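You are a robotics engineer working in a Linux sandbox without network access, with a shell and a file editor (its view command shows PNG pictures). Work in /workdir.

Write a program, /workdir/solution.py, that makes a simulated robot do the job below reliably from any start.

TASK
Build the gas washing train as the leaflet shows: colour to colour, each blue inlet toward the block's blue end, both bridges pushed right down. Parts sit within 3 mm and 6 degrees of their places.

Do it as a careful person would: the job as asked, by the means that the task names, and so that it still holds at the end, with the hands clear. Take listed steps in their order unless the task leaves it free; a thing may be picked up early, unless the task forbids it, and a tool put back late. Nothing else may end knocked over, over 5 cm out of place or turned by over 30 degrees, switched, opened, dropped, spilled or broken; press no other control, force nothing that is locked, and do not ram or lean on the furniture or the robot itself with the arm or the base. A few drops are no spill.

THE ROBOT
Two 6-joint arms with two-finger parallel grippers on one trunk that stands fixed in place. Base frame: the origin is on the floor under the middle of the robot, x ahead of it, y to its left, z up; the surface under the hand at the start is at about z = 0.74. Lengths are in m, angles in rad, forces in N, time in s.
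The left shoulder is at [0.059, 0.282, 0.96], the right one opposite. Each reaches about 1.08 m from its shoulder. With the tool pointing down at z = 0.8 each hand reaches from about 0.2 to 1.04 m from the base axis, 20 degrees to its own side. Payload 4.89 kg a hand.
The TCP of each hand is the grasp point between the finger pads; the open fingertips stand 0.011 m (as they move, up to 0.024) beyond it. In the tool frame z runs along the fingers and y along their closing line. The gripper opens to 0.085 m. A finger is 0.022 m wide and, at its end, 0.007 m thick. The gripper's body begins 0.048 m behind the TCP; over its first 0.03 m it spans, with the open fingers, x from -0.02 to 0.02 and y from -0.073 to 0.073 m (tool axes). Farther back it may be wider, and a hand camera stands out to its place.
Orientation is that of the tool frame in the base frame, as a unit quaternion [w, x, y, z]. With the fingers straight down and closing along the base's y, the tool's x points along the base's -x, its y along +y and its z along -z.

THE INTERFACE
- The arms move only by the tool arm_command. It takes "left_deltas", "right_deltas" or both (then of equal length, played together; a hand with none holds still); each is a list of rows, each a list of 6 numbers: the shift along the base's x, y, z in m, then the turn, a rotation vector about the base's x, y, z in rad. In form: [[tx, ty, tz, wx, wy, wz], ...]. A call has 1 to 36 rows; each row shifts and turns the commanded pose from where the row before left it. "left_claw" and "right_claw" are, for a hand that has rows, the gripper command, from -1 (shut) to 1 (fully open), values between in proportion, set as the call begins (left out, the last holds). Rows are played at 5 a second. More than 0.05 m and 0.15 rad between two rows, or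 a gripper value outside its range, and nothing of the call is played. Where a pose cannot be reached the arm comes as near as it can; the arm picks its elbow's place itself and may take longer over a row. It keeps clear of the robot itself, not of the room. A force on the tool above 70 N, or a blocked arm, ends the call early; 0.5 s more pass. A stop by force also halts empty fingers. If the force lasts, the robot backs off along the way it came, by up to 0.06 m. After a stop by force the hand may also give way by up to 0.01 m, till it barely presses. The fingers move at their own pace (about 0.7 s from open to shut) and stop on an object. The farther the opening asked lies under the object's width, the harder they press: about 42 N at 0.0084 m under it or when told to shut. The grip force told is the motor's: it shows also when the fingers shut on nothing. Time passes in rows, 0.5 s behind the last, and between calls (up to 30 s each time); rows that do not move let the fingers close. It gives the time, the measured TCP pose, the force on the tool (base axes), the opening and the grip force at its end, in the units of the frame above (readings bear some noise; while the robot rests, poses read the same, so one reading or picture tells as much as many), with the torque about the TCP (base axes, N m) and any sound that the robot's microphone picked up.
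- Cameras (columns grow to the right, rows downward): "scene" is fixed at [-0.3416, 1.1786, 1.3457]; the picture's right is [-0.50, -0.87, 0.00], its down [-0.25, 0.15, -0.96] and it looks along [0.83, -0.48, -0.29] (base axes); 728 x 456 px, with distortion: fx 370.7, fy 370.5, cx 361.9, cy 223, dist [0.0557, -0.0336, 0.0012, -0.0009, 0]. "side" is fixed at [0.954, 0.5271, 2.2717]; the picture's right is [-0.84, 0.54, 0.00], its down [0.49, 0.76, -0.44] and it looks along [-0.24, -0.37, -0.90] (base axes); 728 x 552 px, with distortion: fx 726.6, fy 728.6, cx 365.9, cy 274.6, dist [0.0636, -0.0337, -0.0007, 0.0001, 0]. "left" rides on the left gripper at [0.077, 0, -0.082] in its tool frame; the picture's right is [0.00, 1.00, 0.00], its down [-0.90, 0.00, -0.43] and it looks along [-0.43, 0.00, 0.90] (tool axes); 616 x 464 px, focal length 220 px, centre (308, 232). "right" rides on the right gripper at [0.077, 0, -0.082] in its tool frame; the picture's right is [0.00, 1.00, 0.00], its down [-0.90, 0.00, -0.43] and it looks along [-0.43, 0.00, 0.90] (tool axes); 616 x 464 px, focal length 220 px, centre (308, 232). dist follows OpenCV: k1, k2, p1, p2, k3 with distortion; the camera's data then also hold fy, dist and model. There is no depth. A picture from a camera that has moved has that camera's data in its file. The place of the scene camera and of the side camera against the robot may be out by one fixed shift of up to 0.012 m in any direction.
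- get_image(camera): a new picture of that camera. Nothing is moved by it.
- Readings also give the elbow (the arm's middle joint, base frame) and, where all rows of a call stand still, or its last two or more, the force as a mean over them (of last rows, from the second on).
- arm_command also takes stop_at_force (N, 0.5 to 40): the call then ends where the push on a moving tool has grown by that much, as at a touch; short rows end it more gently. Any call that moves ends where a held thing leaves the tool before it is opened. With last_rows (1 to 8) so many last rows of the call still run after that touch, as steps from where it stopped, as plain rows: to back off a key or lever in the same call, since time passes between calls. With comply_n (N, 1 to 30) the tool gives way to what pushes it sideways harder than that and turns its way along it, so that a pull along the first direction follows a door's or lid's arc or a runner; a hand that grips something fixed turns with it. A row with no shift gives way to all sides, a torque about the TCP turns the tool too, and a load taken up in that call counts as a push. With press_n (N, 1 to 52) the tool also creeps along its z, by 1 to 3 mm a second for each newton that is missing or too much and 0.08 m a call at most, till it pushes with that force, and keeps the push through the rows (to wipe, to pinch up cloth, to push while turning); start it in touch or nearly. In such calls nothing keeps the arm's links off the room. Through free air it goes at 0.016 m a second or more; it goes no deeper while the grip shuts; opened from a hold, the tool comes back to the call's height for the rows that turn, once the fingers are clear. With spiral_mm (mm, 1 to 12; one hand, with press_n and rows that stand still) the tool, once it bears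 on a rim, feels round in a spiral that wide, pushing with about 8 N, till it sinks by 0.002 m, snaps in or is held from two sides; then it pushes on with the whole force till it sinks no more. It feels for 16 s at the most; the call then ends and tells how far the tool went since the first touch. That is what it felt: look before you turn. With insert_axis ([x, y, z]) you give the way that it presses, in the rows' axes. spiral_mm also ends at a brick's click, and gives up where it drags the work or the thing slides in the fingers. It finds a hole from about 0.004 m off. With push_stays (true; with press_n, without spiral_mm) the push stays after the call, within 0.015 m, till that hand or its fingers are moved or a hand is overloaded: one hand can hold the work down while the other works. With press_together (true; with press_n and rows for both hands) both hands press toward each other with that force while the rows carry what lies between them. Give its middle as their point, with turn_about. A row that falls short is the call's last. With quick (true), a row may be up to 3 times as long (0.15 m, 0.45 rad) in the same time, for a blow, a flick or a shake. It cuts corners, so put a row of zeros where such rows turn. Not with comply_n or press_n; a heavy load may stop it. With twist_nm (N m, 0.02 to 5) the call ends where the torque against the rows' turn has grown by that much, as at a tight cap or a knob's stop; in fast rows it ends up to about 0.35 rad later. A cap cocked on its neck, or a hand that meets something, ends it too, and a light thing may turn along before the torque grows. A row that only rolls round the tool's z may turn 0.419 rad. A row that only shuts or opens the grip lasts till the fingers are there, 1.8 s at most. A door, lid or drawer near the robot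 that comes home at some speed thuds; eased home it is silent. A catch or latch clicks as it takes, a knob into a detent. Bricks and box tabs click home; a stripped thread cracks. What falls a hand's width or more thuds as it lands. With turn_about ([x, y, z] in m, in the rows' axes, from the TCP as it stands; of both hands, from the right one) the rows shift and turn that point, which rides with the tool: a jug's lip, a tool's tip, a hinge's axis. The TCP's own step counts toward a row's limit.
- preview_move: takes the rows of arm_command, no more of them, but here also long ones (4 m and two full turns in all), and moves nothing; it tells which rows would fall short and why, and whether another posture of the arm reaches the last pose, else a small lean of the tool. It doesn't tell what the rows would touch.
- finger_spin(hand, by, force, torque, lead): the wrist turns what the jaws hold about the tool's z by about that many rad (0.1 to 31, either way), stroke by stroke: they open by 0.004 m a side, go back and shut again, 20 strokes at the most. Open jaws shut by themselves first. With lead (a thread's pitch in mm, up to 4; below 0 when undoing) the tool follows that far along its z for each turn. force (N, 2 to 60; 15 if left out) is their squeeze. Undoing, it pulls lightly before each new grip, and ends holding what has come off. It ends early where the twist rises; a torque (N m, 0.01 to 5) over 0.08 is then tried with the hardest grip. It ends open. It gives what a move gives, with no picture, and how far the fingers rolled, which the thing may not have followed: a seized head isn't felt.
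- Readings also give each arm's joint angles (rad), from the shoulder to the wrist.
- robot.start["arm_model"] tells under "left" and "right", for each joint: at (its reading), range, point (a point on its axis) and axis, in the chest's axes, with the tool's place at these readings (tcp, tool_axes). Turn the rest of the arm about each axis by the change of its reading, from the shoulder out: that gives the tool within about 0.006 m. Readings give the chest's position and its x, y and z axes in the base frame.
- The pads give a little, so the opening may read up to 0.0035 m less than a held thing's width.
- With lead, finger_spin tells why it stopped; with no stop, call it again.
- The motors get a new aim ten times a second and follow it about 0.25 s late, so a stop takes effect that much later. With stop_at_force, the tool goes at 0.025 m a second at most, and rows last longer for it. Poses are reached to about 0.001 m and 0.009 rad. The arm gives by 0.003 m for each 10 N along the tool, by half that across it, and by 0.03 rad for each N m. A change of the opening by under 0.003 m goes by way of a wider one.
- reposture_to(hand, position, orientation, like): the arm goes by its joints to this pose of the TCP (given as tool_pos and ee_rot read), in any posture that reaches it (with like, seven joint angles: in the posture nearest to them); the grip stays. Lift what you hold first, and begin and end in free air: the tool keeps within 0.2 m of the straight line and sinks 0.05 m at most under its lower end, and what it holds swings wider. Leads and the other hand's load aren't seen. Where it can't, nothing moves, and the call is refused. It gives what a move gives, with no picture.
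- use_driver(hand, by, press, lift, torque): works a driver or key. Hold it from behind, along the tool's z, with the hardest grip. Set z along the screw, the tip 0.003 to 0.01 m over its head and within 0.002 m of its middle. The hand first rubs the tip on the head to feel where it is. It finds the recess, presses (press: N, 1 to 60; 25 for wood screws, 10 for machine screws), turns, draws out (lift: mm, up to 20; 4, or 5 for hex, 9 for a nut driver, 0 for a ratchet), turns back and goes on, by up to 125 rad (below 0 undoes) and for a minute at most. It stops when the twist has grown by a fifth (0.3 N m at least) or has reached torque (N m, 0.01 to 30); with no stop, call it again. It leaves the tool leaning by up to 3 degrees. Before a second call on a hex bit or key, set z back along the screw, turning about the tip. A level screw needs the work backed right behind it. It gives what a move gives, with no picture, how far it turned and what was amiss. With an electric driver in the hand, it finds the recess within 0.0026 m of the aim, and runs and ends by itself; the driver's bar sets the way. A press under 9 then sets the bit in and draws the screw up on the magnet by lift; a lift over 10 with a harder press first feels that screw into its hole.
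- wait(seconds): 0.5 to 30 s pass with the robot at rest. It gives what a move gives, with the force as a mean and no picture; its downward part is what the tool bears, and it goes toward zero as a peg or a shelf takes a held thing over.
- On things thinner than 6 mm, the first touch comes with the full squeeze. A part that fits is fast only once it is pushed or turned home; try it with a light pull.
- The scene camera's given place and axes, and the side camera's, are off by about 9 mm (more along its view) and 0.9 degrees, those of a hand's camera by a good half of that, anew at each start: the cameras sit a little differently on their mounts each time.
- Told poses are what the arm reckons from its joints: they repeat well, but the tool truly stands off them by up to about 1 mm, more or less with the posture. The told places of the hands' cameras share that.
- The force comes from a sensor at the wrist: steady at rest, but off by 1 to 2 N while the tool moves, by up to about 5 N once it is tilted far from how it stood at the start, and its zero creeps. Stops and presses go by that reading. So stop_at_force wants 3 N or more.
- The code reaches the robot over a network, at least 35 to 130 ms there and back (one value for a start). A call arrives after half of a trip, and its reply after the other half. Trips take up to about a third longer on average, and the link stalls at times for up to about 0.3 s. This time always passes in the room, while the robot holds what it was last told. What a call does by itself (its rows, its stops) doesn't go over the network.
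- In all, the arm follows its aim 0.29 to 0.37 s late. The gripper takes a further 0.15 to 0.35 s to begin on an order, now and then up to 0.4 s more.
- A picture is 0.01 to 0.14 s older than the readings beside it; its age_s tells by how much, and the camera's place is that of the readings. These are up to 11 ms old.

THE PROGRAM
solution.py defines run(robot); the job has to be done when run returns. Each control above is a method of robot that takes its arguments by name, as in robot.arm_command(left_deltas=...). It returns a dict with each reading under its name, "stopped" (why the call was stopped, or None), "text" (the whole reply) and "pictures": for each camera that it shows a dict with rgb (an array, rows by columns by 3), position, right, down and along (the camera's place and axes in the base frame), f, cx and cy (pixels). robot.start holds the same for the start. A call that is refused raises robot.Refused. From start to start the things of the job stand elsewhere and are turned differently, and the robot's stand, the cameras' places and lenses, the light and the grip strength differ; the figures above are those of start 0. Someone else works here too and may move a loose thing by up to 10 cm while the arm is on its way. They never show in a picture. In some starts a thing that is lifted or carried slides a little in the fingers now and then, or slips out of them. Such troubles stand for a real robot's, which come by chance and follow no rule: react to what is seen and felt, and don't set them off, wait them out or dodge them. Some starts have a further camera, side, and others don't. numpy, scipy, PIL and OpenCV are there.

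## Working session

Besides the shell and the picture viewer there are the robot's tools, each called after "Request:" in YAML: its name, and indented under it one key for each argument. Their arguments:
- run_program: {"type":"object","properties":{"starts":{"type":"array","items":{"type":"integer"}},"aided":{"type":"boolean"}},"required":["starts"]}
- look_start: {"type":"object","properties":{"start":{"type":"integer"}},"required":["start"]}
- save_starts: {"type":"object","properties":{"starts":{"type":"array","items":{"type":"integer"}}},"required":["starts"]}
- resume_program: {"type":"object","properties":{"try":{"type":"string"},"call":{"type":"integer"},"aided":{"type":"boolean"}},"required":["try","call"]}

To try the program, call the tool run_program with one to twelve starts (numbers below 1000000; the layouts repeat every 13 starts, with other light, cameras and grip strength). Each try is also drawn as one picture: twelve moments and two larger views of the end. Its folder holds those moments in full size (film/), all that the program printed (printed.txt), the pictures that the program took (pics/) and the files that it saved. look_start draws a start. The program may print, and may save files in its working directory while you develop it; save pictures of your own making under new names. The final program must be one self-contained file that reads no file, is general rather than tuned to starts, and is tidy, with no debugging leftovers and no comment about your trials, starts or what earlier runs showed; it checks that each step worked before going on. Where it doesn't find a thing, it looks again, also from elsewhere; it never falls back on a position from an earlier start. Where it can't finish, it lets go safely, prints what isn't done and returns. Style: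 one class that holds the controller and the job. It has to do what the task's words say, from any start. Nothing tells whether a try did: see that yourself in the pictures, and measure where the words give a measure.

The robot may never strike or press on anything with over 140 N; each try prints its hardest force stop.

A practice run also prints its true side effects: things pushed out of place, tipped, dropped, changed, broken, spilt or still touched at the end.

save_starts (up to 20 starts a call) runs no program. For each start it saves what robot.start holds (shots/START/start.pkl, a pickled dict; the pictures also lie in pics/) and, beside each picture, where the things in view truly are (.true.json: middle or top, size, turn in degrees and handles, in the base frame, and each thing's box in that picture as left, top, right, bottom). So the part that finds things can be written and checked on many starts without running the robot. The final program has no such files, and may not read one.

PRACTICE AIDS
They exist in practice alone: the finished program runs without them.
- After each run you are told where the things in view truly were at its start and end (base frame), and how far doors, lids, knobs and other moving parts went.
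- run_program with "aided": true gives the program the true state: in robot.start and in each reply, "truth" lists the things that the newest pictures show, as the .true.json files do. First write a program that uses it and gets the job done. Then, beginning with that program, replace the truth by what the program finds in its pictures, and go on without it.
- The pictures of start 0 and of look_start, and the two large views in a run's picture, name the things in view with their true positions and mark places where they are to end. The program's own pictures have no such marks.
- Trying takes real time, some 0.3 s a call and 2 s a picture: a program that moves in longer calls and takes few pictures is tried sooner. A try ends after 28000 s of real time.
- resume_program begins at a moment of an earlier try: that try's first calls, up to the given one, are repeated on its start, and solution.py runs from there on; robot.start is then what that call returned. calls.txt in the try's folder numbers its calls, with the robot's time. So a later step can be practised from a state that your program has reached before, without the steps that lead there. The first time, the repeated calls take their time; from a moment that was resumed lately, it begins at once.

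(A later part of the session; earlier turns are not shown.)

```bash
cd /workdir; sed -n 60,140p dev/dry.py; cat dev/core.py
```

```text
            hand=min(HANDS,key=lambda h:np.linalg.norm(s.shoulder(h)-s.block.pose[:3,3])); s.hand=HANDS[hand=='left']; s.use(hand)
        elif not s.circle(s.block.pose[:3,3],(.1,0,.1,0)): raise RuntimeError('no survey views')
        s.circle(s.rack.pose[:3,3]+Z*.03,(0,0,0,0))
        for p in s.loose:
            p.lost=False
            if not s.entered(p): p.checked=False
        s.table_points+=[p.pose[:3,3] for p in s.known()]
    def slide(s,step,stride,force):
        p=s.held
        if p and step[2]<0 and p.lifted|(p.turn is not None):
            low=(s.tool()@p.grip)[2,3]-(p.goal if p.turn is None else s.goal_of(p))[2,3]
            if -step[2]>low: super().slide(-Z*max(low,1e-5),stride,force); return False
        return super().slide(step,stride,force)
    def set_down(s,plan):
        super().set_down(plan)
        g=plan.goal=plan.goal.copy(); p=plan.part
        if p.kind=='head': g[:]=g@upright((0,0,0),s.chance.normal(0,.15))
        g[2,3]+=s.table-placed(g[None],p.skin)[0,:,2].min()
models=Dry(0,L[0]['poses']).everything()
def clash(part,pose,others,margin):
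    return clearance(placed(pose[None],part.skin),obstacles_of(others))[0]<margin
def recombine(seed):
    r=np.random.default_rng(seed); keys=sorted(L); l=r.choice(keys); T=table_frame(l)
    def borrowed(i,k): return T@invert(table_frame(k))@L[k]['poses'][i]
    done=[]
    def put(i,make,margin):
        for _ in range(600):
            q=make()
            if q is None: continue
            sk=placed(q[None],models[i].skin)[0]
            if beyond(sk,L[l]['sides']).max()>-.003 and i!=2: continue
            if done and clash(models[i],q,done,margin): continue
            m=moved(models[i],q)
            if any(clash(o,o.pose,[m],margin) for o in done[3:]): continue
            done.append(m); return
        raise OverflowError
    put(0,lambda:shift(np.r_[r.normal(0,.012,2),0])@borrowed(0,r.choice(keys))@upright((0,0,0),r.normal(0,.08)+np.pi*(r.random()<.2)),.005)
    put(1,lambda:shift(np.r_[r.normal(0,.003,2),0])@borrowed(1,r.choice(keys)),.005)
    put(2,lambda:borrowed(2,r.choice(keys)),.005)
    for i in range(3,11):
        same=[n for n in range(3,11) if models[n].kind==models[i].kind and (models[i].kind!='head' or (n==6)==(i==6))]
        def make():
            k,n=r.choice(keys),r.choice(same); P=L[k]['poses']; sk=placed(P[n][None],models[n].skin)[0]
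            rack=moved(models[1],P[1]); block=moved(models[0],P[0])
            if models[n].kind!='bottle' and clash(models[n],P[n],[rack],.003): return done[1].pose@invert(P[1])@P[n]
            if sk[:,2].min()>.745 or models[n].kind!='bottle' and clash(models[n],P[n],[moved(m,q) for m,q in zip(models,P) if m is not models[n]],.002): return None
            q=borrowed(r.choice(same if r.random()<.5 else range(3,11)),r.choice(keys))
            out=upright(np.r_[q[:2,3]+r.normal(0,.03,2),P[n][2,3]],r.uniform(0,7))@frame(P[n][:3,:3])
            return None if clash(models[i],out,done[:2],.003) else out
        def checked():
            q=make()
            if q is None or len(done)>3 and clash(models[i],q,done[3:],.002) or clash(models[i],q,[done[0],done[2]],.002): return None
            return q
        put(i,checked,-1)
    return l,[m.pose for m in done]
def rehearse(name,seed=0,verbose=False):
    if name[0]=='L':
        l=int(name[1:]); r=np.random.default_rng(seed)
        poses=[q if i<3 else q@twist(r.normal(0,1,6)*(.0004,.0004,.0004,.01*(i>5),.01*(i>5),.01)) for i,q in enumerate(L[l]['poses'])]
    else:
        for k in range(20):
            try: l,poses=recombine(int(name)+100000*k); break
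            except OverflowError: pass
    j=Dry(l,poses,seed,verbose); t=time.time()
    import io,contextlib
    with contextlib.redirect_stdout(sys.stdout if verbose else io.StringIO()): j.work()
    bad=[p.name for p in j.unfinished()]
    print(name,'s%d'%seed,'stand',l,'FAIL '+bad[0] if bad else 'ok','%.0fs'%(time.time()-t),' '.join(j.events),j.setbacks or '',flush=True)
    return j
if __name__=='__main__':
    for a in sys.argv[1:]:
        if a=='-v': continue
        name,_,seed=a.partition(':'); rehearse(name,int(seed or 0),'-v' in sys.argv)
import functools
import itertools
from types import SimpleNamespace as Record

import cv2
import numpy as np
from scipy import ndimage
from scipy.spatial.transform import Rotation

X, Y, Z = np.eye(3)
MM = 0.001
FREE = 1.0
TINTS = {"pale red": (0.82, -0.41, -0.41), "pale yellow": (0.53, 0.27, -0.8), "pale green": (-0.63, 0.77, -0.14)}


def frame(rotation=np.eye(3), position=(0, 0, 0)):
    pose = np.eye(4)
    pose[:3, :3] = rotation
    pose[:3, 3] = position
    return pose


def turn(vector):
    return Rotation.from_rotvec(vector).as_matrix()


def shift(vector):
    return frame(position=vector)


def twist(six):
    return frame(turn(six[3:]), six[:3])


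def upright(position, yaw):
    return frame(turn(Z * yaw), position)


def yaw_of(pose):
    return np.arctan2(pose[1, 0], pose[0, 0])


def tilt_of(pose):
    return np.arccos(np.clip(pose[2, 2], -1, 1))


def invert(pose):
    return np.linalg.inv(pose)


def apply(pose, points):
    return np.asarray(points) @ pose[:3, :3].T + pose[:3, 3]


def unit(vectors):
    vectors = np.asarray(vectors, float)
    return vectors / (np.linalg.norm(vectors, axis=-1, keepdims=True) + 1e-12)


def ring(count):
    angles = np.arange(count) * 2 * np.pi / count
    return np.c_[np.cos(angles), np.sin(angles), np.zeros(count)]


def solid(points, sides, skin, pose, tone=None, clear=False):
    """A convex piece: its corners, its faces, closer bounds with bevels, and points spread over its surface."""
    normals = np.vstack([ring(sides), Z, -Z, unit(ring(8) + Z), unit(ring(8) - Z), ring(4) @ turn(Z * np.pi / 4)])
    points, normals = apply(pose, points), normals @ pose[:3, :3].T
    centre, bounds = (points.min(0) + points.max(0)) / 2, np.c_[normals, -(points @ normals.T).max(0)]
    return Record(points=points, planes=bounds[:sides + 2], bounds=bounds, skin=apply(pose, skin), tone=tone,
                  clear=clear, centre=centre, radius=np.linalg.norm(points - centre, axis=1).max())


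def lathe(profile, x=0.0, y=0.0, z=0.0, lean=0.0, tone=None, clear=False):
    """A round piece from (radius, height) pairs in millimetres, its axis leaning toward x."""
    radii, heights = np.array(profile).T * MM
    points = np.vstack([ring(36) * radius + Z * height for radius, height in zip(radii, heights)])
    skin = np.vstack([ring(int(radii.max() / MM) + 2) * np.interp(height, heights, radii) + Z * height
                      for height in np.linspace(heights[0], heights[-1], int(np.ptp(heights) / (6 * MM)) + 2)])
    return solid(points, 12, skin, frame(turn(Y * np.radians(lean)), np.array([x, y, z]) * MM), tone, clear)


def box(xs, ys, zs, pose=np.eye(4)):
    points = np.array(list(itertools.product(xs, ys, zs))) * MM
    return solid(points, 4, points, pose)


def edge_marks(corners, tone=None, normal=Z, closed=True, step=4.0):
    """Samples of a flat outline that runs anticlockwise round its normal: point, way out, normal."""
    corners = np.array(corners, float)
    rows = []
    for a, b in list(zip(corners, np.roll(corners, -1, 0)))[:None if closed else -1]:
        count = max(1, int(np.linalg.norm(b - a) / step))
        out = unit(np.cross(b - a, normal))
        rows += [np.r_[(a + (b - a) * (i + 0.5) / count) * MM, out, normal] for i in range(count)]
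    return Record(rows=np.array(rows), tone=tone)


def rectangle_marks(xs, ys, z, tone=None, step=4.0):
    return edge_marks([(xs[i], ys[j], z) for i, j in ((0, 0), (1, 0), (1, 1), (0, 1))], tone, step=step)


def circle_marks(x, y, z, radius, tone=None, count=24):
    out = ring(count)
    return Record(rows=np.c_[(out * radius + (x, y, z)) * MM, out, np.tile(Z, (count, 1))], tone=tone)


def band_marks(radius, zs, tone, count=72):
    out = ring(count)
    rows = [np.c_[(out * radius + Z * z) * MM, np.tile(way, (count, 1)), out] for z, way in zip(zs, (-Z, Z))]
    return Record(rows=np.vstack(rows), tone=tone)


def ramp(values, low, high):
    return np.clip((values - low) / (high - low), 0, 1)


def white_gains(rgb):
    pixels = cv2.blur(rgb, (5, 5)).reshape(-1, 3).astype(np.float32)
    top, low = pixels.max(1), pixels.min(1)
    pixels = pixels[(top < 245) & (top > 60) & (top - low < 0.22 * top)]
    if len(pixels) < 500:
        return np.ones(3, np.float32)
    bright = pixels[pixels[:, 1] >= np.quantile(pixels[:, 1], 0.85)]
    white = np.median(bright, axis=0)
    return np.clip(white.mean() / white, 0.85, 1.18).astype(np.float32)


def tone_maps(image):
    hue, sat, val = cv2.split(cv2.cvtColor(cv2.GaussianBlur(image, (0, 0), 0.6), cv2.COLOR_RGB2HSV))
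    lit = ramp(sat * val, 12, 24)

    def near(middle, width):
        return ramp(np.abs((hue - middle + 180) % 360 - 180), width + 8, width)

    maps = {"red": near(2, 14) * ramp(sat, 0.28, 0.45) * lit,
            "yellow": near(47, 10) * ramp(sat, 0.36, 0.52) * ramp(sat * val, 40, 70),
            "green": near(135, 28) * ramp(sat, 0.18, 0.33) * lit,
            "blue": near(226, 11) * ramp(sat, 0.42, 0.54) * lit,
            "white": ramp(sat, 0.3, 0.2) * ramp(val, 70, 130) * ramp(image[..., 0] / (image[..., 2] + 1), 0.9, 0.98)}
    return {tone: values.astype(np.float32) for tone, values in maps.items()}


def sample(image, pixels):
    shape = pixels.shape[:-1]
    flat = pixels.reshape(-1, 2).astype(np.float32)
    padded = np.zeros((-(-len(flat) // 512) * 512, 2), np.float32)
    padded[:len(flat)] = flat
    values = cv2.remap(image, padded.reshape(-1, 512, 2), None, cv2.INTER_LINEAR)
    return values.reshape(len(padded), *image.shape[2:])[:len(flat)].reshape(shape + image.shape[2:])


def camera_pose(view):
    return view.told @ view.trim


def project(view, local):
    depth = np.maximum(local[..., 2:], 0.01)
    return local[..., :2] / depth * view.focal + view.centre


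def pixels_of(view, points):
    return project(view, apply(invert(camera_pose(view)), points))


def hidden(eye, points, parts, skip=()):
    """Which points have a solid of the parts between themselves and the eye."""
    result = np.zeros(len(points), bool)
    for part in parts:
        back = invert(part.pose)
        start, rays = apply(back, eye), (points - eye) @ part.pose[:3, :3]
        lengths = np.linalg.norm(rays, axis=1)
        for body in part.solids:
            if any(body is other for other in skip):
                continue
            to_centre = body.centre - start
            along = rays @ to_centre / lengths
            close = np.flatnonzero(to_centre @ to_centre - along ** 2 < body.radius ** 2)
            if not len(close):
                continue
            height = body.planes[:, :3] @ start + body.planes[:, 3] + 0.3 * MM
            slope = rays[close] @ body.planes[:, :3].T
            crossing = -height / np.where(np.abs(slope) < 1e-9, 1e-9, slope)
            enter = np.where(slope < -1e-9, crossing, 0).max(1)
            leave = np.where(slope >= -1e-9, crossing, 9).min(1)
            result[close] |= (enter < leave) & (enter < 1 - 0.5 * MM / lengths[close])
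    return result


def outlines(part, view, others):
    """Visible edge samples of a part: (tone, points in the base frame, pixels, normals in the picture)."""
    camera = camera_pose(view)
    eye, to_camera = camera[:3, 3], invert(camera) @ part.pose
    groups = []
    for body in part.solids:
        local = apply(to_camera, body.points)
        end_on = abs(unit(local.mean(0)) @ to_camera[:3, 2]) > 0.7
        if body.tone is None or local[:, 2].min() < 0.02 or part.kind == "bottle" and end_on:
            continue
        flat = project(view, local)
        order = cv2.convexHull(flat.astype(np.float32), returnPoints=False)[:, 0]
        order = np.r_[order, order[0]]
        steps = np.diff(flat[order], axis=0)
        run = np.r_[0, np.cumsum(np.linalg.norm(steps, axis=1) + 1e-9)]
        count = int(np.clip(run[-1] / 2.0, 8, 70))
        at = (np.arange(count) + 0.5) * run[-1] / count
        side = np.searchsorted(run, at) - 1
        share = ((at - run[side]) / (run[side + 1] - run[side]))[:, None]
        points = body.points[order[side]] * (1 - share) + body.points[order[side + 1]] * share
        groups.append((body, body.tone, points, unit(steps[side][:, ::-1] * (1, -1))))
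    for marks in part.marks:
        points, out, normal = np.split(marks.rows, 3, axis=1)
        facing = np.sum(unit(apply(invert(part.pose), eye) - points) * normal, axis=1) > 0.25
        facing &= apply(to_camera, points)[:, 2] > 0.075
        points, out, normal = points[facing], out[facing], normal[facing]
        here, across, along = (project(view, apply(to_camera, points + step * MM))
                               for step in (0, out, np.cross(normal, out)))
        normals = unit((along - here)[:, ::-1] * (1, -1))
        normals *= np.sign(np.sum(normals * (across - here), axis=1, keepdims=True))
        groups.append((None, marks.tone, points, normals))
    found, glass = [], [body for body in part.solids if body.clear]
    for body, tone, points, normals in groups:
        if not len(points):
            continue
        points = apply(part.pose, points)
        pixels = pixels_of(view, points)
        keep = sample(view.open, pixels) > 0.99
        keep[keep] = ~hidden(eye, points[keep], others + [part] * (part.kind != "bottle"), [body] + glass)
        if keep.any():
            found.append((tone, points[keep], pixels[keep], normals[keep]))
    return found


def find_edges(view, tone, pixels, normals, reach):
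    """Along each normal, the offset in pixels of the best edge of that tone, and its strength."""
    offsets = np.arange(-reach - 2.5, reach + 2.51, 0.5)
    line = pixels[:, None] + normals[:, None] * offsets[:, None]
    colours = sample(view.image, line)
    contrast = np.linalg.norm(colours[:, 7:-3] - colours[:, 3:-7], axis=2)
    strength = contrast / (contrast + 25)
    if tone not in (None, "any"):
        inside = sample(view.maps[tone.removeprefix("pale ")], line)
        drop = inside[:, 2:-8] - inside[:, 8:-2]
        if tone in TINTS:
            tints = (colours - colours.mean(2, keepdims=True)) / (colours.sum(2, keepdims=True) + 30)
            own, change = tints[:, 2:-8], tints[:, 2:-8] - tints[:, 8:-2]
            drop = np.maximum(drop, ramp(change @ TINTS[tone], 0.02, 0.08) * ramp(unit(change) @ TINTS[tone], 0.6, 0.8)
                              * ramp(unit(own) @ TINTS[tone], 0.75, 0.9))
        if tone == "white":
            brighter = colours[:, 3:-7].min(2) > colours[:, 7:-3].min(2)
            drop = np.maximum(drop, 0.7 * inside[:, 2:-8] * brighter)
        strength = strength * np.clip(drop, 0, 1)
    best = np.argmax(strength * np.exp(-0.5 * (offsets[5:-5] / (reach + 0.5)) ** 2), axis=1)
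    rows = np.arange(len(best))
    window = colours[rows[:, None], best[:, None] + np.arange(11)]
    slopes = np.diff(window, axis=1)
    slopes = np.maximum(np.einsum("nkc,nc->nk", slopes, unit(slopes[:, 3:7].sum(1))), 0)
    slopes = np.maximum(slopes - 0.3 * slopes[:, 2:8].max(1, keepdims=True), 0) * (0.3, 0.7, 1, 1, 1, 1, 1, 1, 0.7, 0.3)
    fine = slopes @ (np.arange(10) - 4.5) / (slopes.sum(1) + 1e-6) * 0.5
    return offsets[best + 5] + fine, strength[rows, best]


def refine(parts, views, others=(), reaches=(5, 3, 2, 1.5), trim=None):
    """Fits the parts' poses to the edges in the views; with trim, a camera's mount too.

    part.slack holds how far each of its six freedoms may go, in the axes part.basis.
    Each part gets .support, the share of its visible outline that lies on an edge."""
    count = 6 * len(parts) + 6
    slack = np.concatenate([part.slack for part in parts] + [[6 * MM] * 3 + [0.012] * 3])
    stiffness = 1 / np.maximum(slack, 1e-7) ** 2
    total = np.zeros(count)
    for reach in reaches:
        rows, misses, weights, owners = [], [], [], []
        for view in views:
            camera = camera_pose(view)
            for index, part in enumerate(parts):
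                rest = [other for other in list(parts) + list(others) if other is not part]
                basis = part.pose @ part.basis
                for tone, points, pixels, normals in outlines(part, view, rest):
                    miss, strength = find_edges(view, tone, pixels, normals, reach)
                    local = apply(invert(camera), points)
                    pull = np.c_[normals, -np.sum(normals * local[:, :2], axis=1) / local[:, 2]]
                    pull *= view.focal / local[:, 2:]
                    own = pull @ camera[:3, :3].T @ basis[:3, :3]
                    row = np.zeros((len(points), count))
                    row[:, 6 * index:6 * index + 6] = np.c_[own, np.cross(apply(invert(basis), points), own)]
                    if view.trim is trim:
                        row[:, -6:] = -np.c_[pull, np.cross(local, pull)]
                    rows.append(row)
                    misses.append(miss)
                    weights.append(ramp(strength, 0.12, 0.45) * (0.6 if tone in ("white", "any", None) else 1))
                    owners.append(np.full(len(points), index))
        if not rows:
            for part in parts:
                part.support, part.samples = 0.0, 0
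            return
        rows, misses, weights, owners = (np.concatenate(a) for a in (rows, misses, weights, owners))
        step = np.zeros(count)
        for scale in np.array([1.0, 0.6, 0.4, 0.3, 0.3]) * reach:
            robust = weights / (1 + ((misses - rows @ step) / scale) ** 2) ** 2
            step = np.linalg.solve(rows.T @ (rows * robust[:, None]) + np.diag(stiffness),
                                   rows.T @ (robust * misses) - stiffness * total)
        total += step
        on_edge = (np.abs(misses - rows @ step) < 1.0) & (weights > 0.2)
        for index, part in enumerate(parts):
            part.pose = part.pose @ part.basis @ twist(step[6 * index:6 * index + 6]) @ invert(part.basis)
            part.samples = int(np.sum(owners == index))
            part.support = on_edge[owners == index].sum() / max(part.samples, 1)
        if trim is not None:
            trim[:] = trim @ twist(step[-6:])
```

```bash
cd /workdir; mkdir -p dry; (python3 dev/dry.py L0 L1 L2 L3 L4 L5 L6 L9:1 L9:2 13 41 62 > dry/a.txt 2>&1 &) ; python3 dev/dry.py L7 L8 L9 L10 L11 L12 L9:3 L3:1 80 24 296 > dry/b.txt 2>&1; sleep 20; cut -c1-200 dry/a.txt dry/b.txt
```

```text
L0 s0 stand 0 ok 23s rbo:r0.5 ybo:r0.5 gbo:r0.5 rhe~r6.1 rhe:r3.6 yhe:r2.7 ghe~r5.0 ghe:r2.1 bbr:r2.8 bbr:r5.6 
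L1 s0 stand 1 ok 19s rbo:r0.6 ybo:r0.5 gbo:r0.5 rhe~r4.7 rhe:r2.9 yhe:r1.3 ghe~r7.7 ghe:r2.3 bbr:r0.5 bbr:r0.5 
L2 s0 stand 2 ok 11s rbo:r0.5 ybo:r0.5 gbo:r0.5 rhe:r2.5 yhe:r1.4 ghe:r3.3 bbr:r0.4 bbr:r1.1 
L3 s0 stand 3 ok 14s rbo:r0.5 ybo:r0.6 gbo:r0.5 rhe:r1.2 yhe:r2.5 ghe~r4.3 ghe:r2.0 bbr:r0.4 bbr:r0.8 
L4 s0 stand 4 ok 14s rbo:r0.5 ybo:r0.5 gbo:r0.5 rhe~r5.2 rhe:r2.8 yhe:r1.6 ghe:r1.1 bbr:r0.5 bbr:r2.6 
L5 s0 stand 5 ok 16s rbo:r0.5 ybo:r0.5 gbo:r0.6 rhe:r3.1 yhe:r3.3 ghe~r5.1 ghe:r2.6 bbr:r0.4 bbr:r1.4 
L6 s0 stand 6 ok 11s rbo:r0.5 ybo:r0.5 gbo:r0.6 rhe:r4.4 yhe:r3.4 ghe:r3.4 bbr:r0.4 bbr:r1.6 
L9 s1 stand 9 ok 18s rbo:r0.6 ybo:r0.5 gbo:r0.5 rhe~l7.4 rhe:r3.3 yhe:r1.4 ghe:r1.4 bbr:r0.5 bbr:r2.9 
L9 s2 stand 9 ok 19s rbo:r0.6 ybo:r0.5 gbo:r0.5 rhe~l7.3 rhe:r3.4 yhe:r1.1 ghe:r1.1 bbr:r0.5 bbr:r2.8 
13 s0 stand 11 ok 25s rbo:r0.6 ybo:r0.5 gbo:r0.5 rhe~r5.7 rhe:r2.8 yhe~r5.4 yhe:r2.6 ghe:r1.2 bbr:r0.8 bbr:r0.3 
L7 s0 stand 7 ok 8s rbo:r0.5 ybo:r0.5 gbo:r0.6 rhe:r1.5 yhe:r3.0 ghe:r1.3 bbr:r1.1 bbr:r0.8 
L8 s0 stand 8 ok 15s rbo:r0.6 ybo:r0.5 gbo:r0.5 rhe:r1.6 yhe:r1.7 ghe~r5.9 ghe:r3.4 bbr:r0.5 bbr:r2.4 
L9 s0 stand 9 ok 56s rbo:r0.6 ybo:r0.5 gbo:r0.5 rhe~l8.5 rhe:r4.0 yhe:r1.4 ghe:r1.2 bbr:r0.5 bbr:r2.9 
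L10 s0 stand 10 ok 14s rbo:r0.6 ybo:r0.5 gbo:r0.5 rhe:r4.6 yhe:r3.7 ghe:r1.2 bbr:r0.4 bbr:r0.6 
L11 s0 stand 11 ok 17s rbo:r0.5 ybo:r0.5 gbo:r0.6 rhe:r4.4 yhe:r5.3 ghe:r4.1 bbr:r0.5 bbr:r1.9 
L12 s0 stand 12 ok 18s rbo:r0.5 ybo:r0.5 gbo:r0.5 rhe~r4.9 rhe:r1.8 yhe:r0.5 ghe:r3.2 bbr:r0.5 bbr:r0.5 
L9 s3 stand 9 ok 20s rbo:r0.6 ybo:r0.5 gbo:r0.5 rhe~l7.3 rhe:r3.2 yhe:r1.1 ghe:r1.1 bbr:r0.5 bbr:r2.9 
L3 s1 stand 3 ok 17s rbo:r0.5 ybo:r0.6 gbo:r0.5 rhe:r1.1 yhe:r2.4 ghe~r4.1 ghe:r2.6 bbr:r0.5 bbr:r0.8 
80 s0 stand 11 ok 19s rbo:r0.6 ybo:r0.5 gbo:r0.5 rhe~r6.7 rhe:r3.6 yhe:r1.4 ghe:r1.1 bbr:r1.1 bbr:r1.7 
24 s0 stand 4 ok 25s rbo:r0.5 ybo:r0.6 gbo:r0.5 rhe~r5.8 rhe:r2.6 yhe:r1.1 ghe:r5.7 bbr:r1.9 bbr:r0.4 
296 s0 stand 1 ok 15s rbo:r0.5 ybo:r0.6 gbo:r0.5 rhe~r4.6 rhe:r2.7 yhe:r3.9 ghe:r3.1 bbr:r0.6 bbr:r1.2 
```

```bash
cd /workdir; (python3 dev/dry.py $(seq 400 449) > dry/c.txt 2>&1 &); sed -n 1,480p dev/main.py
```

```text
from scipy.spatial import ConvexHull
from space import *

HANDS = ("left", "right")


class GasTrain:
    """The controller and the job. A step that fails raises RuntimeError; the job then looks again and goes on."""

    def __init__(self, robot):
        self.robot, self.reading = robot, robot.start
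        chest = np.array(robot.start["chest position"])
        self.arms = {hand: arm_of(robot.start["arm_model"][hand], chest) for hand in HANDS}
        self.trims = {hand: np.eye(4) for hand in HANDS}
        self.gains = {hand: [] for hand in HANDS}
        self.calibrated = set()
        self.hand = "right"
        self.table = TABLE
        self.held = None
        self.views = [self.view_of(hand, robot.start["pictures"][hand]) for hand in HANDS]
        self.room_points = [point for hand in HANDS for point in
                            (self.shoulder(hand), self.tool(hand)[:3, 3], self.parked(hand)[:3, 3])]
        self.block, self.rack, self.leaflet = block_model(), rack_model(), leaflet_model()
        self.bottles = [bottle_model(colour) for colour in COLOURS]
        self.heads = [head_model(colour) for colour in COLOURS]
        self.bridges = [bridge_model(), bridge_model()]
        self.loose = self.bottles + self.heads + self.bridges
        for part in self.loose:
            part.handles, part.failed, part.adjusted, part.checked, part.lost = handles_of(part), [], 0, False, False
        self.barred = {hand: np.zeros((0, 6)) for hand in HANDS}
        self.table_points, self.doubts, self.sides = [], [], np.zeros((0, 3))
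        self.chance = np.random.default_rng(0)

    def note(self, *words):
        pass

    # Readings and pictures

    def tool(self, hand=None):
        hand = hand or self.hand
        w, x, y, z = self.reading[f"{hand}_ee_rot"]
        return frame(Rotation.from_quat([x, y, z, w]).as_matrix(), self.reading[f"{hand}_tool_pos"])

    def shoulder(self, hand=None):
        arm = self.arms[hand or self.hand]
        return arm.base * arm.mirror

    def hands(self):
        """Both hands, first the one nearer to the block."""
        return sorted(HANDS, key=lambda hand: np.linalg.norm(self.shoulder(hand) - self.block.pose[:3, 3]))

    def width(self, hand=None):
        return float(np.clip(self.reading[f"{hand or self.hand}_width"], 0, OPEN))

    def view_of(self, hand, picture):
        self.gains[hand].append(white_gains(picture["rgb"]))
        view = new_view(picture, self.trims[hand], np.median(self.gains[hand][:10], axis=0))
        fingers = placed(self.tool(hand)[None], np.vstack([finger_spheres(self.width(hand)), PALM]))[0]
        mask_out(view, fingers, 1 * MM if hand in self.calibrated else 7 * MM)
        return view

    def picture(self):
        view = self.view_of(self.hand, self.robot.get_image(camera=self.hand)["pictures"][self.hand])
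        view.tool = view.told @ invert(CAMERA_MOUNT)
        if self.held:
            self.held.part.pose = view.tool @ self.held.grip
        self.views = self.views[-15:] + [view]
        return view

    def known(self, *but):
        parts = [self.block, self.rack, self.leaflet] + self.loose
        return [part for part in parts if part.pose is not None and not any(part is other for other in but)]

    def holds(self, part):
        return self.held is not None and self.held.part is part

    # Room to move

    def parked(self, hand):
        return frame(tool_down(0), self.shoulder(hand) + (0.3, 0, 0.2))

    def in_room(self, skeleton, spheres):
        """Which postures keep near the things and the robot, and off what may stand beside the table.

        A side of the table that faces away from the robot counts as a wall. Where the table runs on out of sight,
        the arm goes no farther along beside it than the things stand."""
        things = np.array(self.table_points + [part.pose[:3, 3] for part in self.known()]).reshape(-1, 3)
        hull = ConvexHull(np.vstack([self.room_points, things])[:, :2]).equations
        good = np.all(beyond(skeleton[:, [3, 5]], hull).max(2) < (0.2, 0.1), axis=1)
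        outside = beyond(spheres, self.sides) + spheres[..., 3:] > -4 * MM
        walls = np.all(beyond(np.array([self.shoulder(hand) for hand in HANDS]), self.sides) < 0, axis=0)
        good &= ~outside[..., walls].any((1, 2))
        if len(self.sides) == 3:
            onward = -self.sides[:, :2].sum(0)
            too_far = spheres[..., :2] @ onward + spheres[..., 3] > (things[:, :2] @ onward).max() + 0.07
            good &= ~np.any(too_far & outside.any(2), axis=1)
        return good

    def free(self, poses, hand=None):
        """Which tool poses the arm can take, clear of the robot itself and above the known part of the room."""
        hand = hand or self.hand
        arm, other = self.arms[hand], HANDS[hand == "left"]
        joints = joints_for(arm, poses)
        good = within_reach(arm, joints)
        good &= np.abs(joints[:, None] - self.barred[hand]).max(2).min(1, initial=1) > 0.1
        good &= (np.hypot(*(poses[:, :2, 3] - self.shoulder(hand)[:2]).T) > 0.2) | (poses[:, 2, 3] < arm.base[2] + 0.02)
        poses, skeleton = poses[good], arm_shape(arm, joints[good])[1]
        links, body, fingers = link_spheres(skeleton), placed(poses, GRIPPER_BODY), placed(poses, FINGER_SPAN)
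        column = np.array([[np.r_[self.shoulder(hand) - Z * drop, 0.075] for drop in (0, 0.06, 0.12, 0.18)]])
        waiting = (self.tool(other) if hand == self.hand else self.parked(other))[None]
        neighbour = np.hstack([link_spheres(arm_shape(self.arms[other], joints_for(self.arms[other], waiting))[1]),
                               placed(waiting, np.vstack([GRIPPER_BODY, FINGER_SPAN]))])
        own = np.min([gaps_between(np.hstack([body, fingers, links[:, 15:]]), links[:, :8]) - 0.04,
                      gaps_between(np.hstack([body, fingers]), column) - 0.04,
                      gaps_between(body[:, 5:], links[:, 8:16]) - 0.015,
                      gaps_between(np.hstack([body[:, 4:], fingers, links[:, 10:]]), neighbour[:, 10:]) - 0.03], axis=0)
        at_trunk = (np.hypot(*skeleton[:, 4, :2].T) < 0.25) & (skeleton[:, 4, 2] < arm.base[2] - 0.08)
        good[good] = (own > 0) & ~at_trunk & self.in_room(skeleton, np.hstack([links[:, 8:], body, fingers]))
        return good

    def gaps(self, poses, obstacles, width, hand=None, load=None):
        """The least gap between the arm, with its gripper and load, and the obstacles or the table at each pose."""
        arm = self.arms[hand or self.hand]
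        links = link_spheres(arm_shape(arm, joints_for(arm, poses))[1])
        carried = [placed(poses @ load.grip, load.part.skin)] if load else []
        return clearance(np.hstack([placed(poses, gripper_spheres(width)), links[:, 8:]] + carried), obstacles, self.table)

    def plain_ways(self, start, goal, load, hand):
        """Stops for going straight, then up, across and down, the lowest way first, then by roundabout ways."""
        def raised(rise, inward, aside=0 * Z):
            ends = np.array([shift(aside) @ start, goal])
            toward = (self.shoulder(hand) - ends[:, :3, 3]) * (1, 1, 0)
            room = ramp(np.linalg.norm(toward, axis=1, keepdims=True), 0.35, 0.6)
            ends[:, :3, 3] += unit(toward) * np.minimum(inward, room)
            ends[:, 2, 3] = np.maximum(ends[:, 2, 3], ends[:, 2, 3].min() + rise)
            return ends

        yield np.array([start, goal])
        ways = itertools.product((0.025, 0.05, 0.075, 0.1, 0.125, 0.16, 0.21, 0.28, 0.36), (0, 0.05, 0.12, -0.08))
        for way in sorted(ways, key=lambda way: way[0] + abs(way[1]) * (2 if load else 0.5)):
            yield np.array([start, *raised(*way), goal])
        for rise, inward, order in itertools.product((0.1, 0.2), (0, 0.12), (1, -1)):
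            first, last = raised(rise, inward)
            turning, rest = joints_for(self.arms[hand], np.array([first, last]))[::order]
            yield np.array([start, first, arm_shape(self.arms[hand], np.r_[turning[0], rest[1:]])[0], last, goal])
        for rise, aside in itertools.product((0.12, 0.2), np.vstack([ring(8) * 0.025, ring(8) * 0.08])):
            yield np.array([start, shift(aside) @ start, *raised(rise, 0, aside), goal])

    def careful_ways(self, start, goal, load):
        """Stops that take a load round things and change its height at one spot, ordered by the harm of a fall."""
        def level(pose, height, aside=0 * Z):
            return shift(Z * (height - pose[2, 3]) + aside) @ pose

        def gaps_at(points):
            spheres = np.pad(points.reshape(-1, 1, 3), ((0, 0), (0, 0), (0, 1)))
            return clearance(spheres, obstacles, far=0.06).reshape(points.shape[:-1])

        obstacles, back = obstacles_of(self.known(load.part)), (start - goal)[:3, 3] * (1, 1, 0)
        spots = np.vstack([ring(14) * radius for radius in (0.08, 0.12, 0.18)]
                          + [0 * Z, back / 2 + ring(14) * 0.16, back + ring(8) * 0.09])
        ways = np.array([[start, level(start, first), level(goal, first, spot), level(goal, last, spot), level(goal, last), goal]
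                         for first in start[2, 3] + np.array([0.005, 0.038, 0.065, 0.1, 0.14]) for spot in spots
                         for last in {goal[2, 3] + 0.01, goal[2, 3] + 0.04, max(first, goal[2, 3] + 0.04)}])
        for stop in (2, 3):
            ways = ways[self.free(ways[:, stop])]
            ways = ways[self.gaps(ways[:, stop], obstacles, load.width, load=load) > 0.012]
        skins = placed(ways.reshape(-1, 4, 4) @ load.grip, load.part.skin[::5])
        lows = np.c_[skins[..., :2].mean(1), skins[..., 2].min(1)].reshape(-1, 6, 3)
        lows = np.linspace(lows[:, :-1], lows[:, 1:], 9, axis=2)
        crowded = ramp(gaps_at(lows * (1, 1, 0) + Z * (self.table + 8 * MM)), 0.06, 0.02)
        exposed = ramp(beyond(lows, self.sides).max(3, initial=-1), -0.13, -0.03)
        harms = (lows[..., 2] - self.table + 0.03) * (1 + 3 * crowded + 3 * exposed) + 10 * ramp(gaps_at(lows), 0.012, 0)
        lengths = np.maximum(np.linalg.norm(np.diff(ways[..., :3, 3], axis=1), axis=2),
                             0.3 * np.abs(np.diff(joints_for(self.arms[self.hand], ways), axis=1)).max(2))
        return ways[np.argsort(np.sum(harms.mean(2) * lengths, axis=1))[:200]]

    def route(self, start, goal, width, load=None, hand=None, preferred=(), narrow=False):
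        """Tool poses along the first way from one pose to another that clears everything well, or None.

        With narrow, the least tight of the other ways will do, taken slowly."""
        def steps(joints, stride):
            legs = [sweep(arm, a, b, stride) for a, b in zip(joints, joints[1:]) if np.abs(a - b).max() > 1e-6]
            return np.vstack([start[None]] + legs)

        hand = hand or self.hand
        arm, obstacles = self.arms[hand], obstacles_of(self.known(load.part if load else None))
        carried = np.vstack([FINGER_SPAN, GRIPPER_BODY, *(placed(load.grip[None], load.part.skin[::5]) if load else [])])
        headroom, stride = (CARRY_HEIGHT, 0.025) if load else (TRAVEL_HEIGHT, 0.036)
        tight = []
        for stops in itertools.chain(preferred, self.plain_ways(start, goal, load, hand)):
            joints = joints_for(arm, stops)
            if not np.isfinite(joints).all():
                continue
            legs = [sweep(arm, a, b, 0.012) for a, b in zip(joints, joints[1:])]
            poses = np.vstack(legs)
            run = np.r_[0, np.cumsum(np.linalg.norm(step_between(poses[:-1], poses[1:]) * STEP_SCALE, axis=1))]
            bottoms = placed(poses, carried) @ (0, 0, 1, -1) - self.table
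            aside = np.min([np.hypot(*(poses - end)[:, :2, 3].T) for end in (start, goal)], axis=0)
            if np.any(bottoms.min(1) < np.minimum(aside - 0.04, headroom)):
                continue
            free = self.free(poses, hand)
            trespass = run[~free].max(initial=0)
            if trespass > (0.03 if free[0] else 0.3):
                continue
            gaps = self.gaps(poses, obstacles, width, hand, load)
            if len(legs) > 1:
                run = np.clip(run, run[len(legs[0]) * 2 // 3], run[-len(legs[-1]) * 2 // 3]) + 0.3 * run
            wanted = np.minimum(gaps[0] + 0.08 * (run - run[0]), gaps[-1] + 0.08 * (run[-1] - run)) - 2 * MM
            shortfall = np.max(np.minimum(wanted, 0.02) - gaps)
            if shortfall <= 0 and trespass <= 0.03:
                return steps(joints, stride)
            if narrow and np.all(gaps >= np.minimum(wanted, 7 * MM)):
                tight.append((trespass + 5 * shortfall, joints))
        return steps(min(tight, key=lambda way: way[0])[1], 0.012) if tight else None

    # Moves

    def follow(self, poses, width=None, **options):
        """Plays the steps between the poses; tells whether the move ran to its end."""
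        rows = step_between(poses[:-1], poses[1:]).tolist() + [[0.0] * 6]
        if width is not None:
            options[f"{self.hand}_claw"] = float(np.clip(2 * width / OPEN - 1, -1, 1))
        for first in range(0, len(rows), 36):
            self.reading = self.robot.arm_command(**{f"{self.hand}_deltas": rows[first:first + 36]}, **options)
            if self.reading["stopped"]:
                return False
        return True

    def travel(self, goal, width=None):
        preferred = self.careful_ways(self.tool(), goal, self.held) if self.held else ()
        poses = self.route(self.tool(), goal, max(self.width(), width or 0), self.held, preferred=preferred, narrow=True)
        if poses is None:
            raise RuntimeError("no free way for the arm")
        stopped = not self.follow(poses, width)
        misses = np.linalg.norm(step_between(self.tool(), poses) * STEP_SCALE, axis=1)
        if stopped and self.held and self.width() < self.held.width - 4 * MM:
            raise RuntimeError(f"the {self.held.part.name} has left the fingers")
        if stopped or misses[-1] > 0.008:
            self.barred[self.hand] = np.vstack([self.barred[self.hand], joints_for(self.arms[self.hand], goal)])
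            back = poses[np.argmin(misses)::-1][:4]
            self.follow(np.vstack([straight(self.tool(), back[0], 0.03), back[1:]]))
            raise RuntimeError("the arm did not arrive")

    def park(self):
        self.travel(self.parked(self.hand))

    def use(self, hand):
        """Makes this the working hand; the other one waits beside its shoulder."""
        if hand != self.hand:
            self.park()
            self.hand = hand
        if hand not in self.calibrated:
            self.calibrate()

    # Looking

    def viewpoint(self, target, rotation, distance):
        camera = rotation @ CAMERA_MOUNT[:3, :3]
        return frame(camera, target - camera[:, 2] * distance) @ invert(CAMERA_MOUNT)

    def circle(self, target, pitches):
        """Pictures of a place from several sides, from above everything that may stand on the table."""
        views = []
        outward = (target - self.shoulder()) * (1, 1, 0)
        target = target - outward + unit(outward) * np.clip(np.linalg.norm(outward), 0.36, 0.72)
        yaws = np.arctan2(outward[1], outward[0]) + np.linspace(-2.2, 2.2, len(pitches))
        joints = joints_for(self.arms[self.hand], self.tool())
        poses = []
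        for yaw, pitch in zip(yaws, pitches):
            options = np.array([self.viewpoint(target, tool_down(yaw, pitch + extra), 0.3) for extra in (0, 0.15, -0.15, 0.3)])
            along = options[:, :3, :3] @ CAMERA_MOUNT[:3, 2]
            options[:, :3, 3] += along * ((self.table + SURVEY_HEIGHT - options[:, 2, 3]) / along[:, 2])[:, None]
            if self.held:
                options = np.vstack([options @ shift(Y * aside) for aside in (0.17, -0.17)])
            poses += list(options[self.free(options)][:1])
        rolls = joints_for(self.arms[self.hand], np.array(poses).reshape(-1, 4, 4))[:, 5]
        if len(poses) and abs(rolls[-1] - joints[5]) < abs(rolls[0] - joints[5]):
            poses.reverse()
        for pose in poses:
            if self.route(self.tool(), pose, self.width() if self.held else OPEN, self.held, narrow=True) is None:
                continue
            self.travel(pose, None if self.held else OPEN)
            views.append(self.picture())
            if self.held:
                mask_out(views[-1], placed(self.held.part.pose[None], self.held.part.skin)[0], 5 * MM)
        return views

    def lookouts(self, part, hand):
        """Free tool poses from which a hand sees a part from nearby or, failing that, at a slant from farther off."""
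        target = apply(part.pose, part.anchor)
        for pitches, distances in (((-0.15, 0.1, 0.35), (0.19, 0.235, 0.29)), ((-0.55, -0.35, -0.15), (0.235, 0.29, 0.35))):
            options = itertools.product(np.radians(np.arange(0, 360, 20)), pitches, distances)
            poses = np.array([self.viewpoint(target, tool_down(yaw, pitch), distance) for yaw, pitch, distance in options])
            poses = poses[self.free(poses, hand) & (poses[:, 2, 3] > self.table + 0.145)]
            poses = poses[self.gaps(poses, obstacles_of(self.known()), self.width(hand), hand) > 0.025]
            if len(poses) > 5:
                break
        return poses

    def close_ups(self, part):
        """Yields pictures of a part from nearby, each from another side."""
        target, arm, poses = apply(part.pose, part.anchor), self.arms[self.hand], self.lookouts(part, self.hand)
        eyes = (poses @ CAMERA_MOUNT)[:, :3, 3]
        spots = apply(part.pose, np.vstack([sign.points for sign in part.signs if sign.weight > 0]))
        spots[:, 2] += 3 * MM
        costs = np.array([3 * hidden(eye, spots, self.known(part)).mean() + 6 * np.linalg.norm(eye - target)
                          for eye in eyes])
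        sights = unit(eyes - target)
        costs += 2 * ramp(np.abs(sights @ part.pose[:3, 2]), 0.8, 1)
        costs += 1.5 * ramp(np.abs(sights @ part.pose[:3, 1]), 0.35, 0) * (part.kind == "bridge")
        while np.isfinite(costs).any():
            index = np.argmin(costs + 0.25 * np.abs(joints_for(arm, poses) - joints_for(arm, self.tool())).max(1))
            costs[index] = np.inf
            if self.route(self.tool(), poses[index], self.width(), narrow=True) is not None:
                self.travel(poses[index])
                yield self.picture()
                costs += 3 * ramp(sights @ sights[index], 0.7, 0.95)

    def find_standing(self, part, views, near, reach, slack=None):
        """Searches the views for the block, the rack or the leaflet; tells whether it is there."""
        trials = [moved(part, guess, slack) for guess in
                  standing_guesses(part, views, np.maximum(near - reach, (0.1, -np.inf, 0)), near + reach)]
        for trial in trials:
            trial.pose[2, 3] = self.table
            refine([trial], views, self.known(part), (7, 4, 2, 1.5))
        best = max(trials, key=lambda trial: trial.support * (trial.samples > 100), default=None)
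        self.note("standing", best)
        if best is None or best.samples <= 100 or best.support < part.needs:
            return False
        part.pose = upright(np.r_[best.pose[:2, 3], self.table], yaw_of(best.pose))
        return True

    def fitted(self, part, guess, views, reaches=(4, 2.5, 1.5, 1.5)):
        """The part's pose that suits the views best near a guess, with .support 0 if it cannot lie there."""
        others = self.known(part)
        trial = moved(part, guess, np.r_[ANY_POSE[:5], FREE * (part.kind != "bottle")])
        if tilt_of(guess) < 0.06 and (part.kind == "bottle" or any(near_pose(guess, seat) for seat in self.seats(part))):
            trial = moved(part, upright(guess[:3, 3], yaw_of(guess)), part.settled)
        refine([trial], views, others, reaches)
        if part.kind != "head" and tilt_of(trial.pose) > 0.9:
            flipped = moved(trial, trial.pose @ frame(turn(X * np.pi), 2 * part.anchor * Z))
            refine([flipped], views, others, reaches[1:])
            for option in (trial, flipped) if part.kind == "bridge" else ():
                bow = placed(option.pose[None], np.pad(part.solids[4].skin, ((0, 0), (0, 1))))
                option.support -= 0.2 * ramp(clearance(bow, obstacles_of(others), self.table)[0], 2 * MM, 10 * MM)
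            trial = max(trial, flipped, key=lambda option: option.support)
        sunk = clearance(placed(trial.pose[None], part.skin), [], self.table)[0] < -4 * MM
        off_table = np.any(beyond(apply(trial.pose, part.anchor), self.sides) > 0.03)
        if sunk or off_table or trial.samples < 20 or tilt_of(trial.pose) > 2.2:
            trial.support = 0.0
        return trial

    def find_loose(self, parts, views, near, reach):
        """Searches the views round a place for these parts; those that are not there lose their pose."""
        earlier = [part.pose for part in parts]
        for part in parts:
            part.pose = None
        volume = tone_volume(views, self.known(), np.r_[near[:2] - reach, self.table + 2 * MM],
                             np.r_[near[:2] + reach, self.table + 0.175])
        for part, before in zip(parts, earlier):
            guesses = [pose for pose in [before] + self.seats(part) if pose is not None]
            if part.kind == "bottle":
                guesses += upright_guesses(part, volume, self.table, 2)
            elif part.kind == "head":
                guesses += upright_guesses(part, volume, self.table + 0.1, 1)
                guesses += upright_guesses(part, volume, self.table + (SOCKET_FLOOR + BOTTLE_TOP) * MM, 1)
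            guesses += tumbled_guesses(part, volume, self.table, 6 if part.kind == "head" else 12)
            trials = [self.fitted(part, guess, views) for guess in guesses]
            trials = [trial for trial in trials if trial.support > part.needs and self.apart(trial, self.known())]
            if part.kind == "bridge" and all(bridge.pose is None for bridge in self.bridges):
                trials = [trial for trial in trials if any(self.apart(trial, [other]) for other in trials)] or trials
            best = max(trials, key=lambda trial: trial.support * min(trial.samples / 150, 1) ** 0.3, default=None)
            part.pose, part.checked, part.lost = best and best.pose, False, False
            self.note("found", best or part)

    def apart(self, part, others):
        """Whether none of the part's coloured pieces lies inside an opaque piece of another thing."""
        spots = apply(part.pose, [body.centre for body in part.solids if body.tone == part.tone] or [part.anchor])
        thin = [body for other in others for body in other.solids if body.clear or body.radius < 12 * MM]
        return clearance(np.pad(spots, ((0, 0), (0, 1)))[None], obstacles_of(others, thin))[0] > 3 * MM

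    def bundle(self, views, parts):
        """Fits the camera's mount and the poses of these things to the views, all together."""
        parts = [part for part in parts if part.pose is not None and not self.holds(part)]
        trials = [moved(part, part.pose, (5 * MM,) * 3 + (0.05,) * 3) for part in parts]
        for trial in trials:
            if trial.kind in ("block", "rack", "bottle") and tilt_of(trial.pose) < 0.02:
                trial.slack = np.array([FREE, FREE, 0.3 * MM * (trial.kind != "block"), 0, 0, FREE * (trial.kind != "bottle")])
        refine(trials, views, self.known(*parts), (4, 3, 2, 1.5, 1.5), self.trims[self.hand])
        for part, trial in zip(parts, trials):
            if trial.support > part.needs:
                part.pose = trial.pose
        self.note("bundled", step_between(np.eye(4), self.trims[self.hand]) * 1000, [round(float(t.support), 2) for t in trials])

    def calibrate(self):
        """Finds how the camera really sits on the hand, from the block seen from several sides."""
        middle = self.block.pose[:3, 3] + Z * BLOCK_TOP * MM
        views = self.circle(middle, (0.2, -0.15, 0.2, -0.15, 0.2))
        views += self.circle(middle + unit((self.shoulder() - middle) * (1, 1, 0)) * 0.18, (0, 0.1, 0))
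        trial, trim = moved(self.block, self.block.pose, (FREE, FREE, FREE, 0, 0, FREE)), self.trims[self.hand]
        refine([trial], views, self.known(self.block), (12, 8, 5, 3, 2, 1.5), trim)
        if abs(trial.pose[2, 3] - self.table) < 8 * MM:
            trial.pose[2, 3], trial.slack[2] = self.table, 0
        refine([trial], views, self.known(self.block), (4, 2, 1.5, 1.5), trim)
        self.note("calibrated", trial, step_between(np.eye(4), trim) * 1000, len(views))
        if trial.support < 0.75 or len(views) < 3:
            trim[:] = np.eye(4)
            raise RuntimeError("the block is not where it was seen")
        self.block.pose, self.table = trial.pose, trial.pose[2, 3]
        self.calibrated.add(self.hand)
        self.bundle(views, self.known(self.leaflet))

    def find_block(self):
        """Looks for the block with both hands, if need be turning them and moving them to other places."""
        rough = (FREE, FREE, 0.01, 0.02, 0.02, FREE)
        for yaw in (None, 0.0, -1.2, 1.2, -2.4, 2.4):
            for hand in HANDS[::-1]:
                self.hand = hand
                pose = frame(tool_down(yaw or 0), np.r_[self.tool()[:2, 3], self.table + SURVEY_HEIGHT + 0.06])
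                if yaw is not None and self.route(self.tool(), pose, OPEN) is not None:
                    self.travel(pose)
                view = self.picture()
                if self.find_standing(self.block, [view], view.told[:3, 3], 0.75, rough):
                    return
        raise RuntimeError("the block is not to be seen")

    def survey(self):
        """Finds everything afresh, from above the block and the rack and, if parts are missing, from elsewhere."""
        self.views, before = [], self.block.pose
        train = [part for part in self.loose if self.entered(part) and not self.holds(part)]
        if self.hand in self.calibrated:
            self.circle(self.block.pose[:3, 3], (0.1, 0, 0.1, 0))
        if not self.views or not self.find_standing(self.block, self.views, self.block.pose[:3, 3], 0.3):
            self.calibrated.clear()
            self.find_block()
            self.views, (near, self.hand) = [], self.hands()
            self.use(near)
        for part in train:
            part.pose = self.block.pose @ invert(before) @ part.pose
        middle = self.block.pose[:3, 3]
        found = self.find_standing(self.rack, self.views, middle, 0.6)
        if len(self.sides) < 3:
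            self.sides = table_sides(self.views, np.array([part.pose[:3, 3] for part in self.known()]), self.table)
            self.note("sides", self.sides.ravel() * 1000)
        if found:
            self.circle(self.rack.pose[:3, 3] + Z * 0.03, (0, 0, 0, 0))
            self.find_standing(self.rack, self.views, self.rack.pose[:3, 3], 0.15)
            middle = (middle + self.rack.pose[:3, 3]) / 2
        self.find_standing(self.leaflet, self.views, middle, 0.8)
        self.bundle(self.views, [self.block, self.rack])
        sought = [part for part in self.loose if not self.holds(part) and (part.lost or not self.entered(part))]
        last_seen = [part.pose for part in sought]
        self.find_loose(sought, self.views, middle, 0.55)
        self.bundle(self.views, self.known(self.leaflet))
        places = [pose[:3, 3] for part, pose in zip(sought, last_seen) if part.pose is None and pose is not None]
        for place in places + list(middle + ring(4) * 0.2):
            missing = [part for part in self.loose if part.pose is None]
            if missing:
                views = self.circle(np.r_[place[:2], self.table], (0.1, 0, 0.1, 0))
                self.find_loose(missing, views or self.views, place, 0.35)
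        self.table_points += [part.pose[:3, 3] for part in self.known()]

    def doubt(self, part, view):
        """Gives up the step for a thing that is not seen in its place, unless a fresh look has just confirmed it."""
        sighting = np.r_[part.pose[:3, 3] / (3 * MM), view.told[:3, 3] / 0.03]
        if all(np.abs(sighting - earlier).max() > 1 for earlier in self.doubts):
            self.doubts.append(sighting)
            raise RuntimeError(f"the {part.name} has moved")

    def align(self, views):
        """Measures the block anew in these views, and moves what stands in it along."""
        block = self.block
        trial = moved(block, block.pose, (0.5 * MM, 0.5 * MM, 0.1 * MM, 0, 0, 0.004))
        refine([trial], views, self.known(block), (3, 2, 1.5))
        self.note("   block", trial)
        if trial.support > 0.35:
            change = trial.pose @ invert(block.pose)
            for part in [block] + [part for part in self.loose if self.entered(part) and not self.holds(part)]:
                part.pose = change @ part.pose
        elif trial.samples > 100:
```

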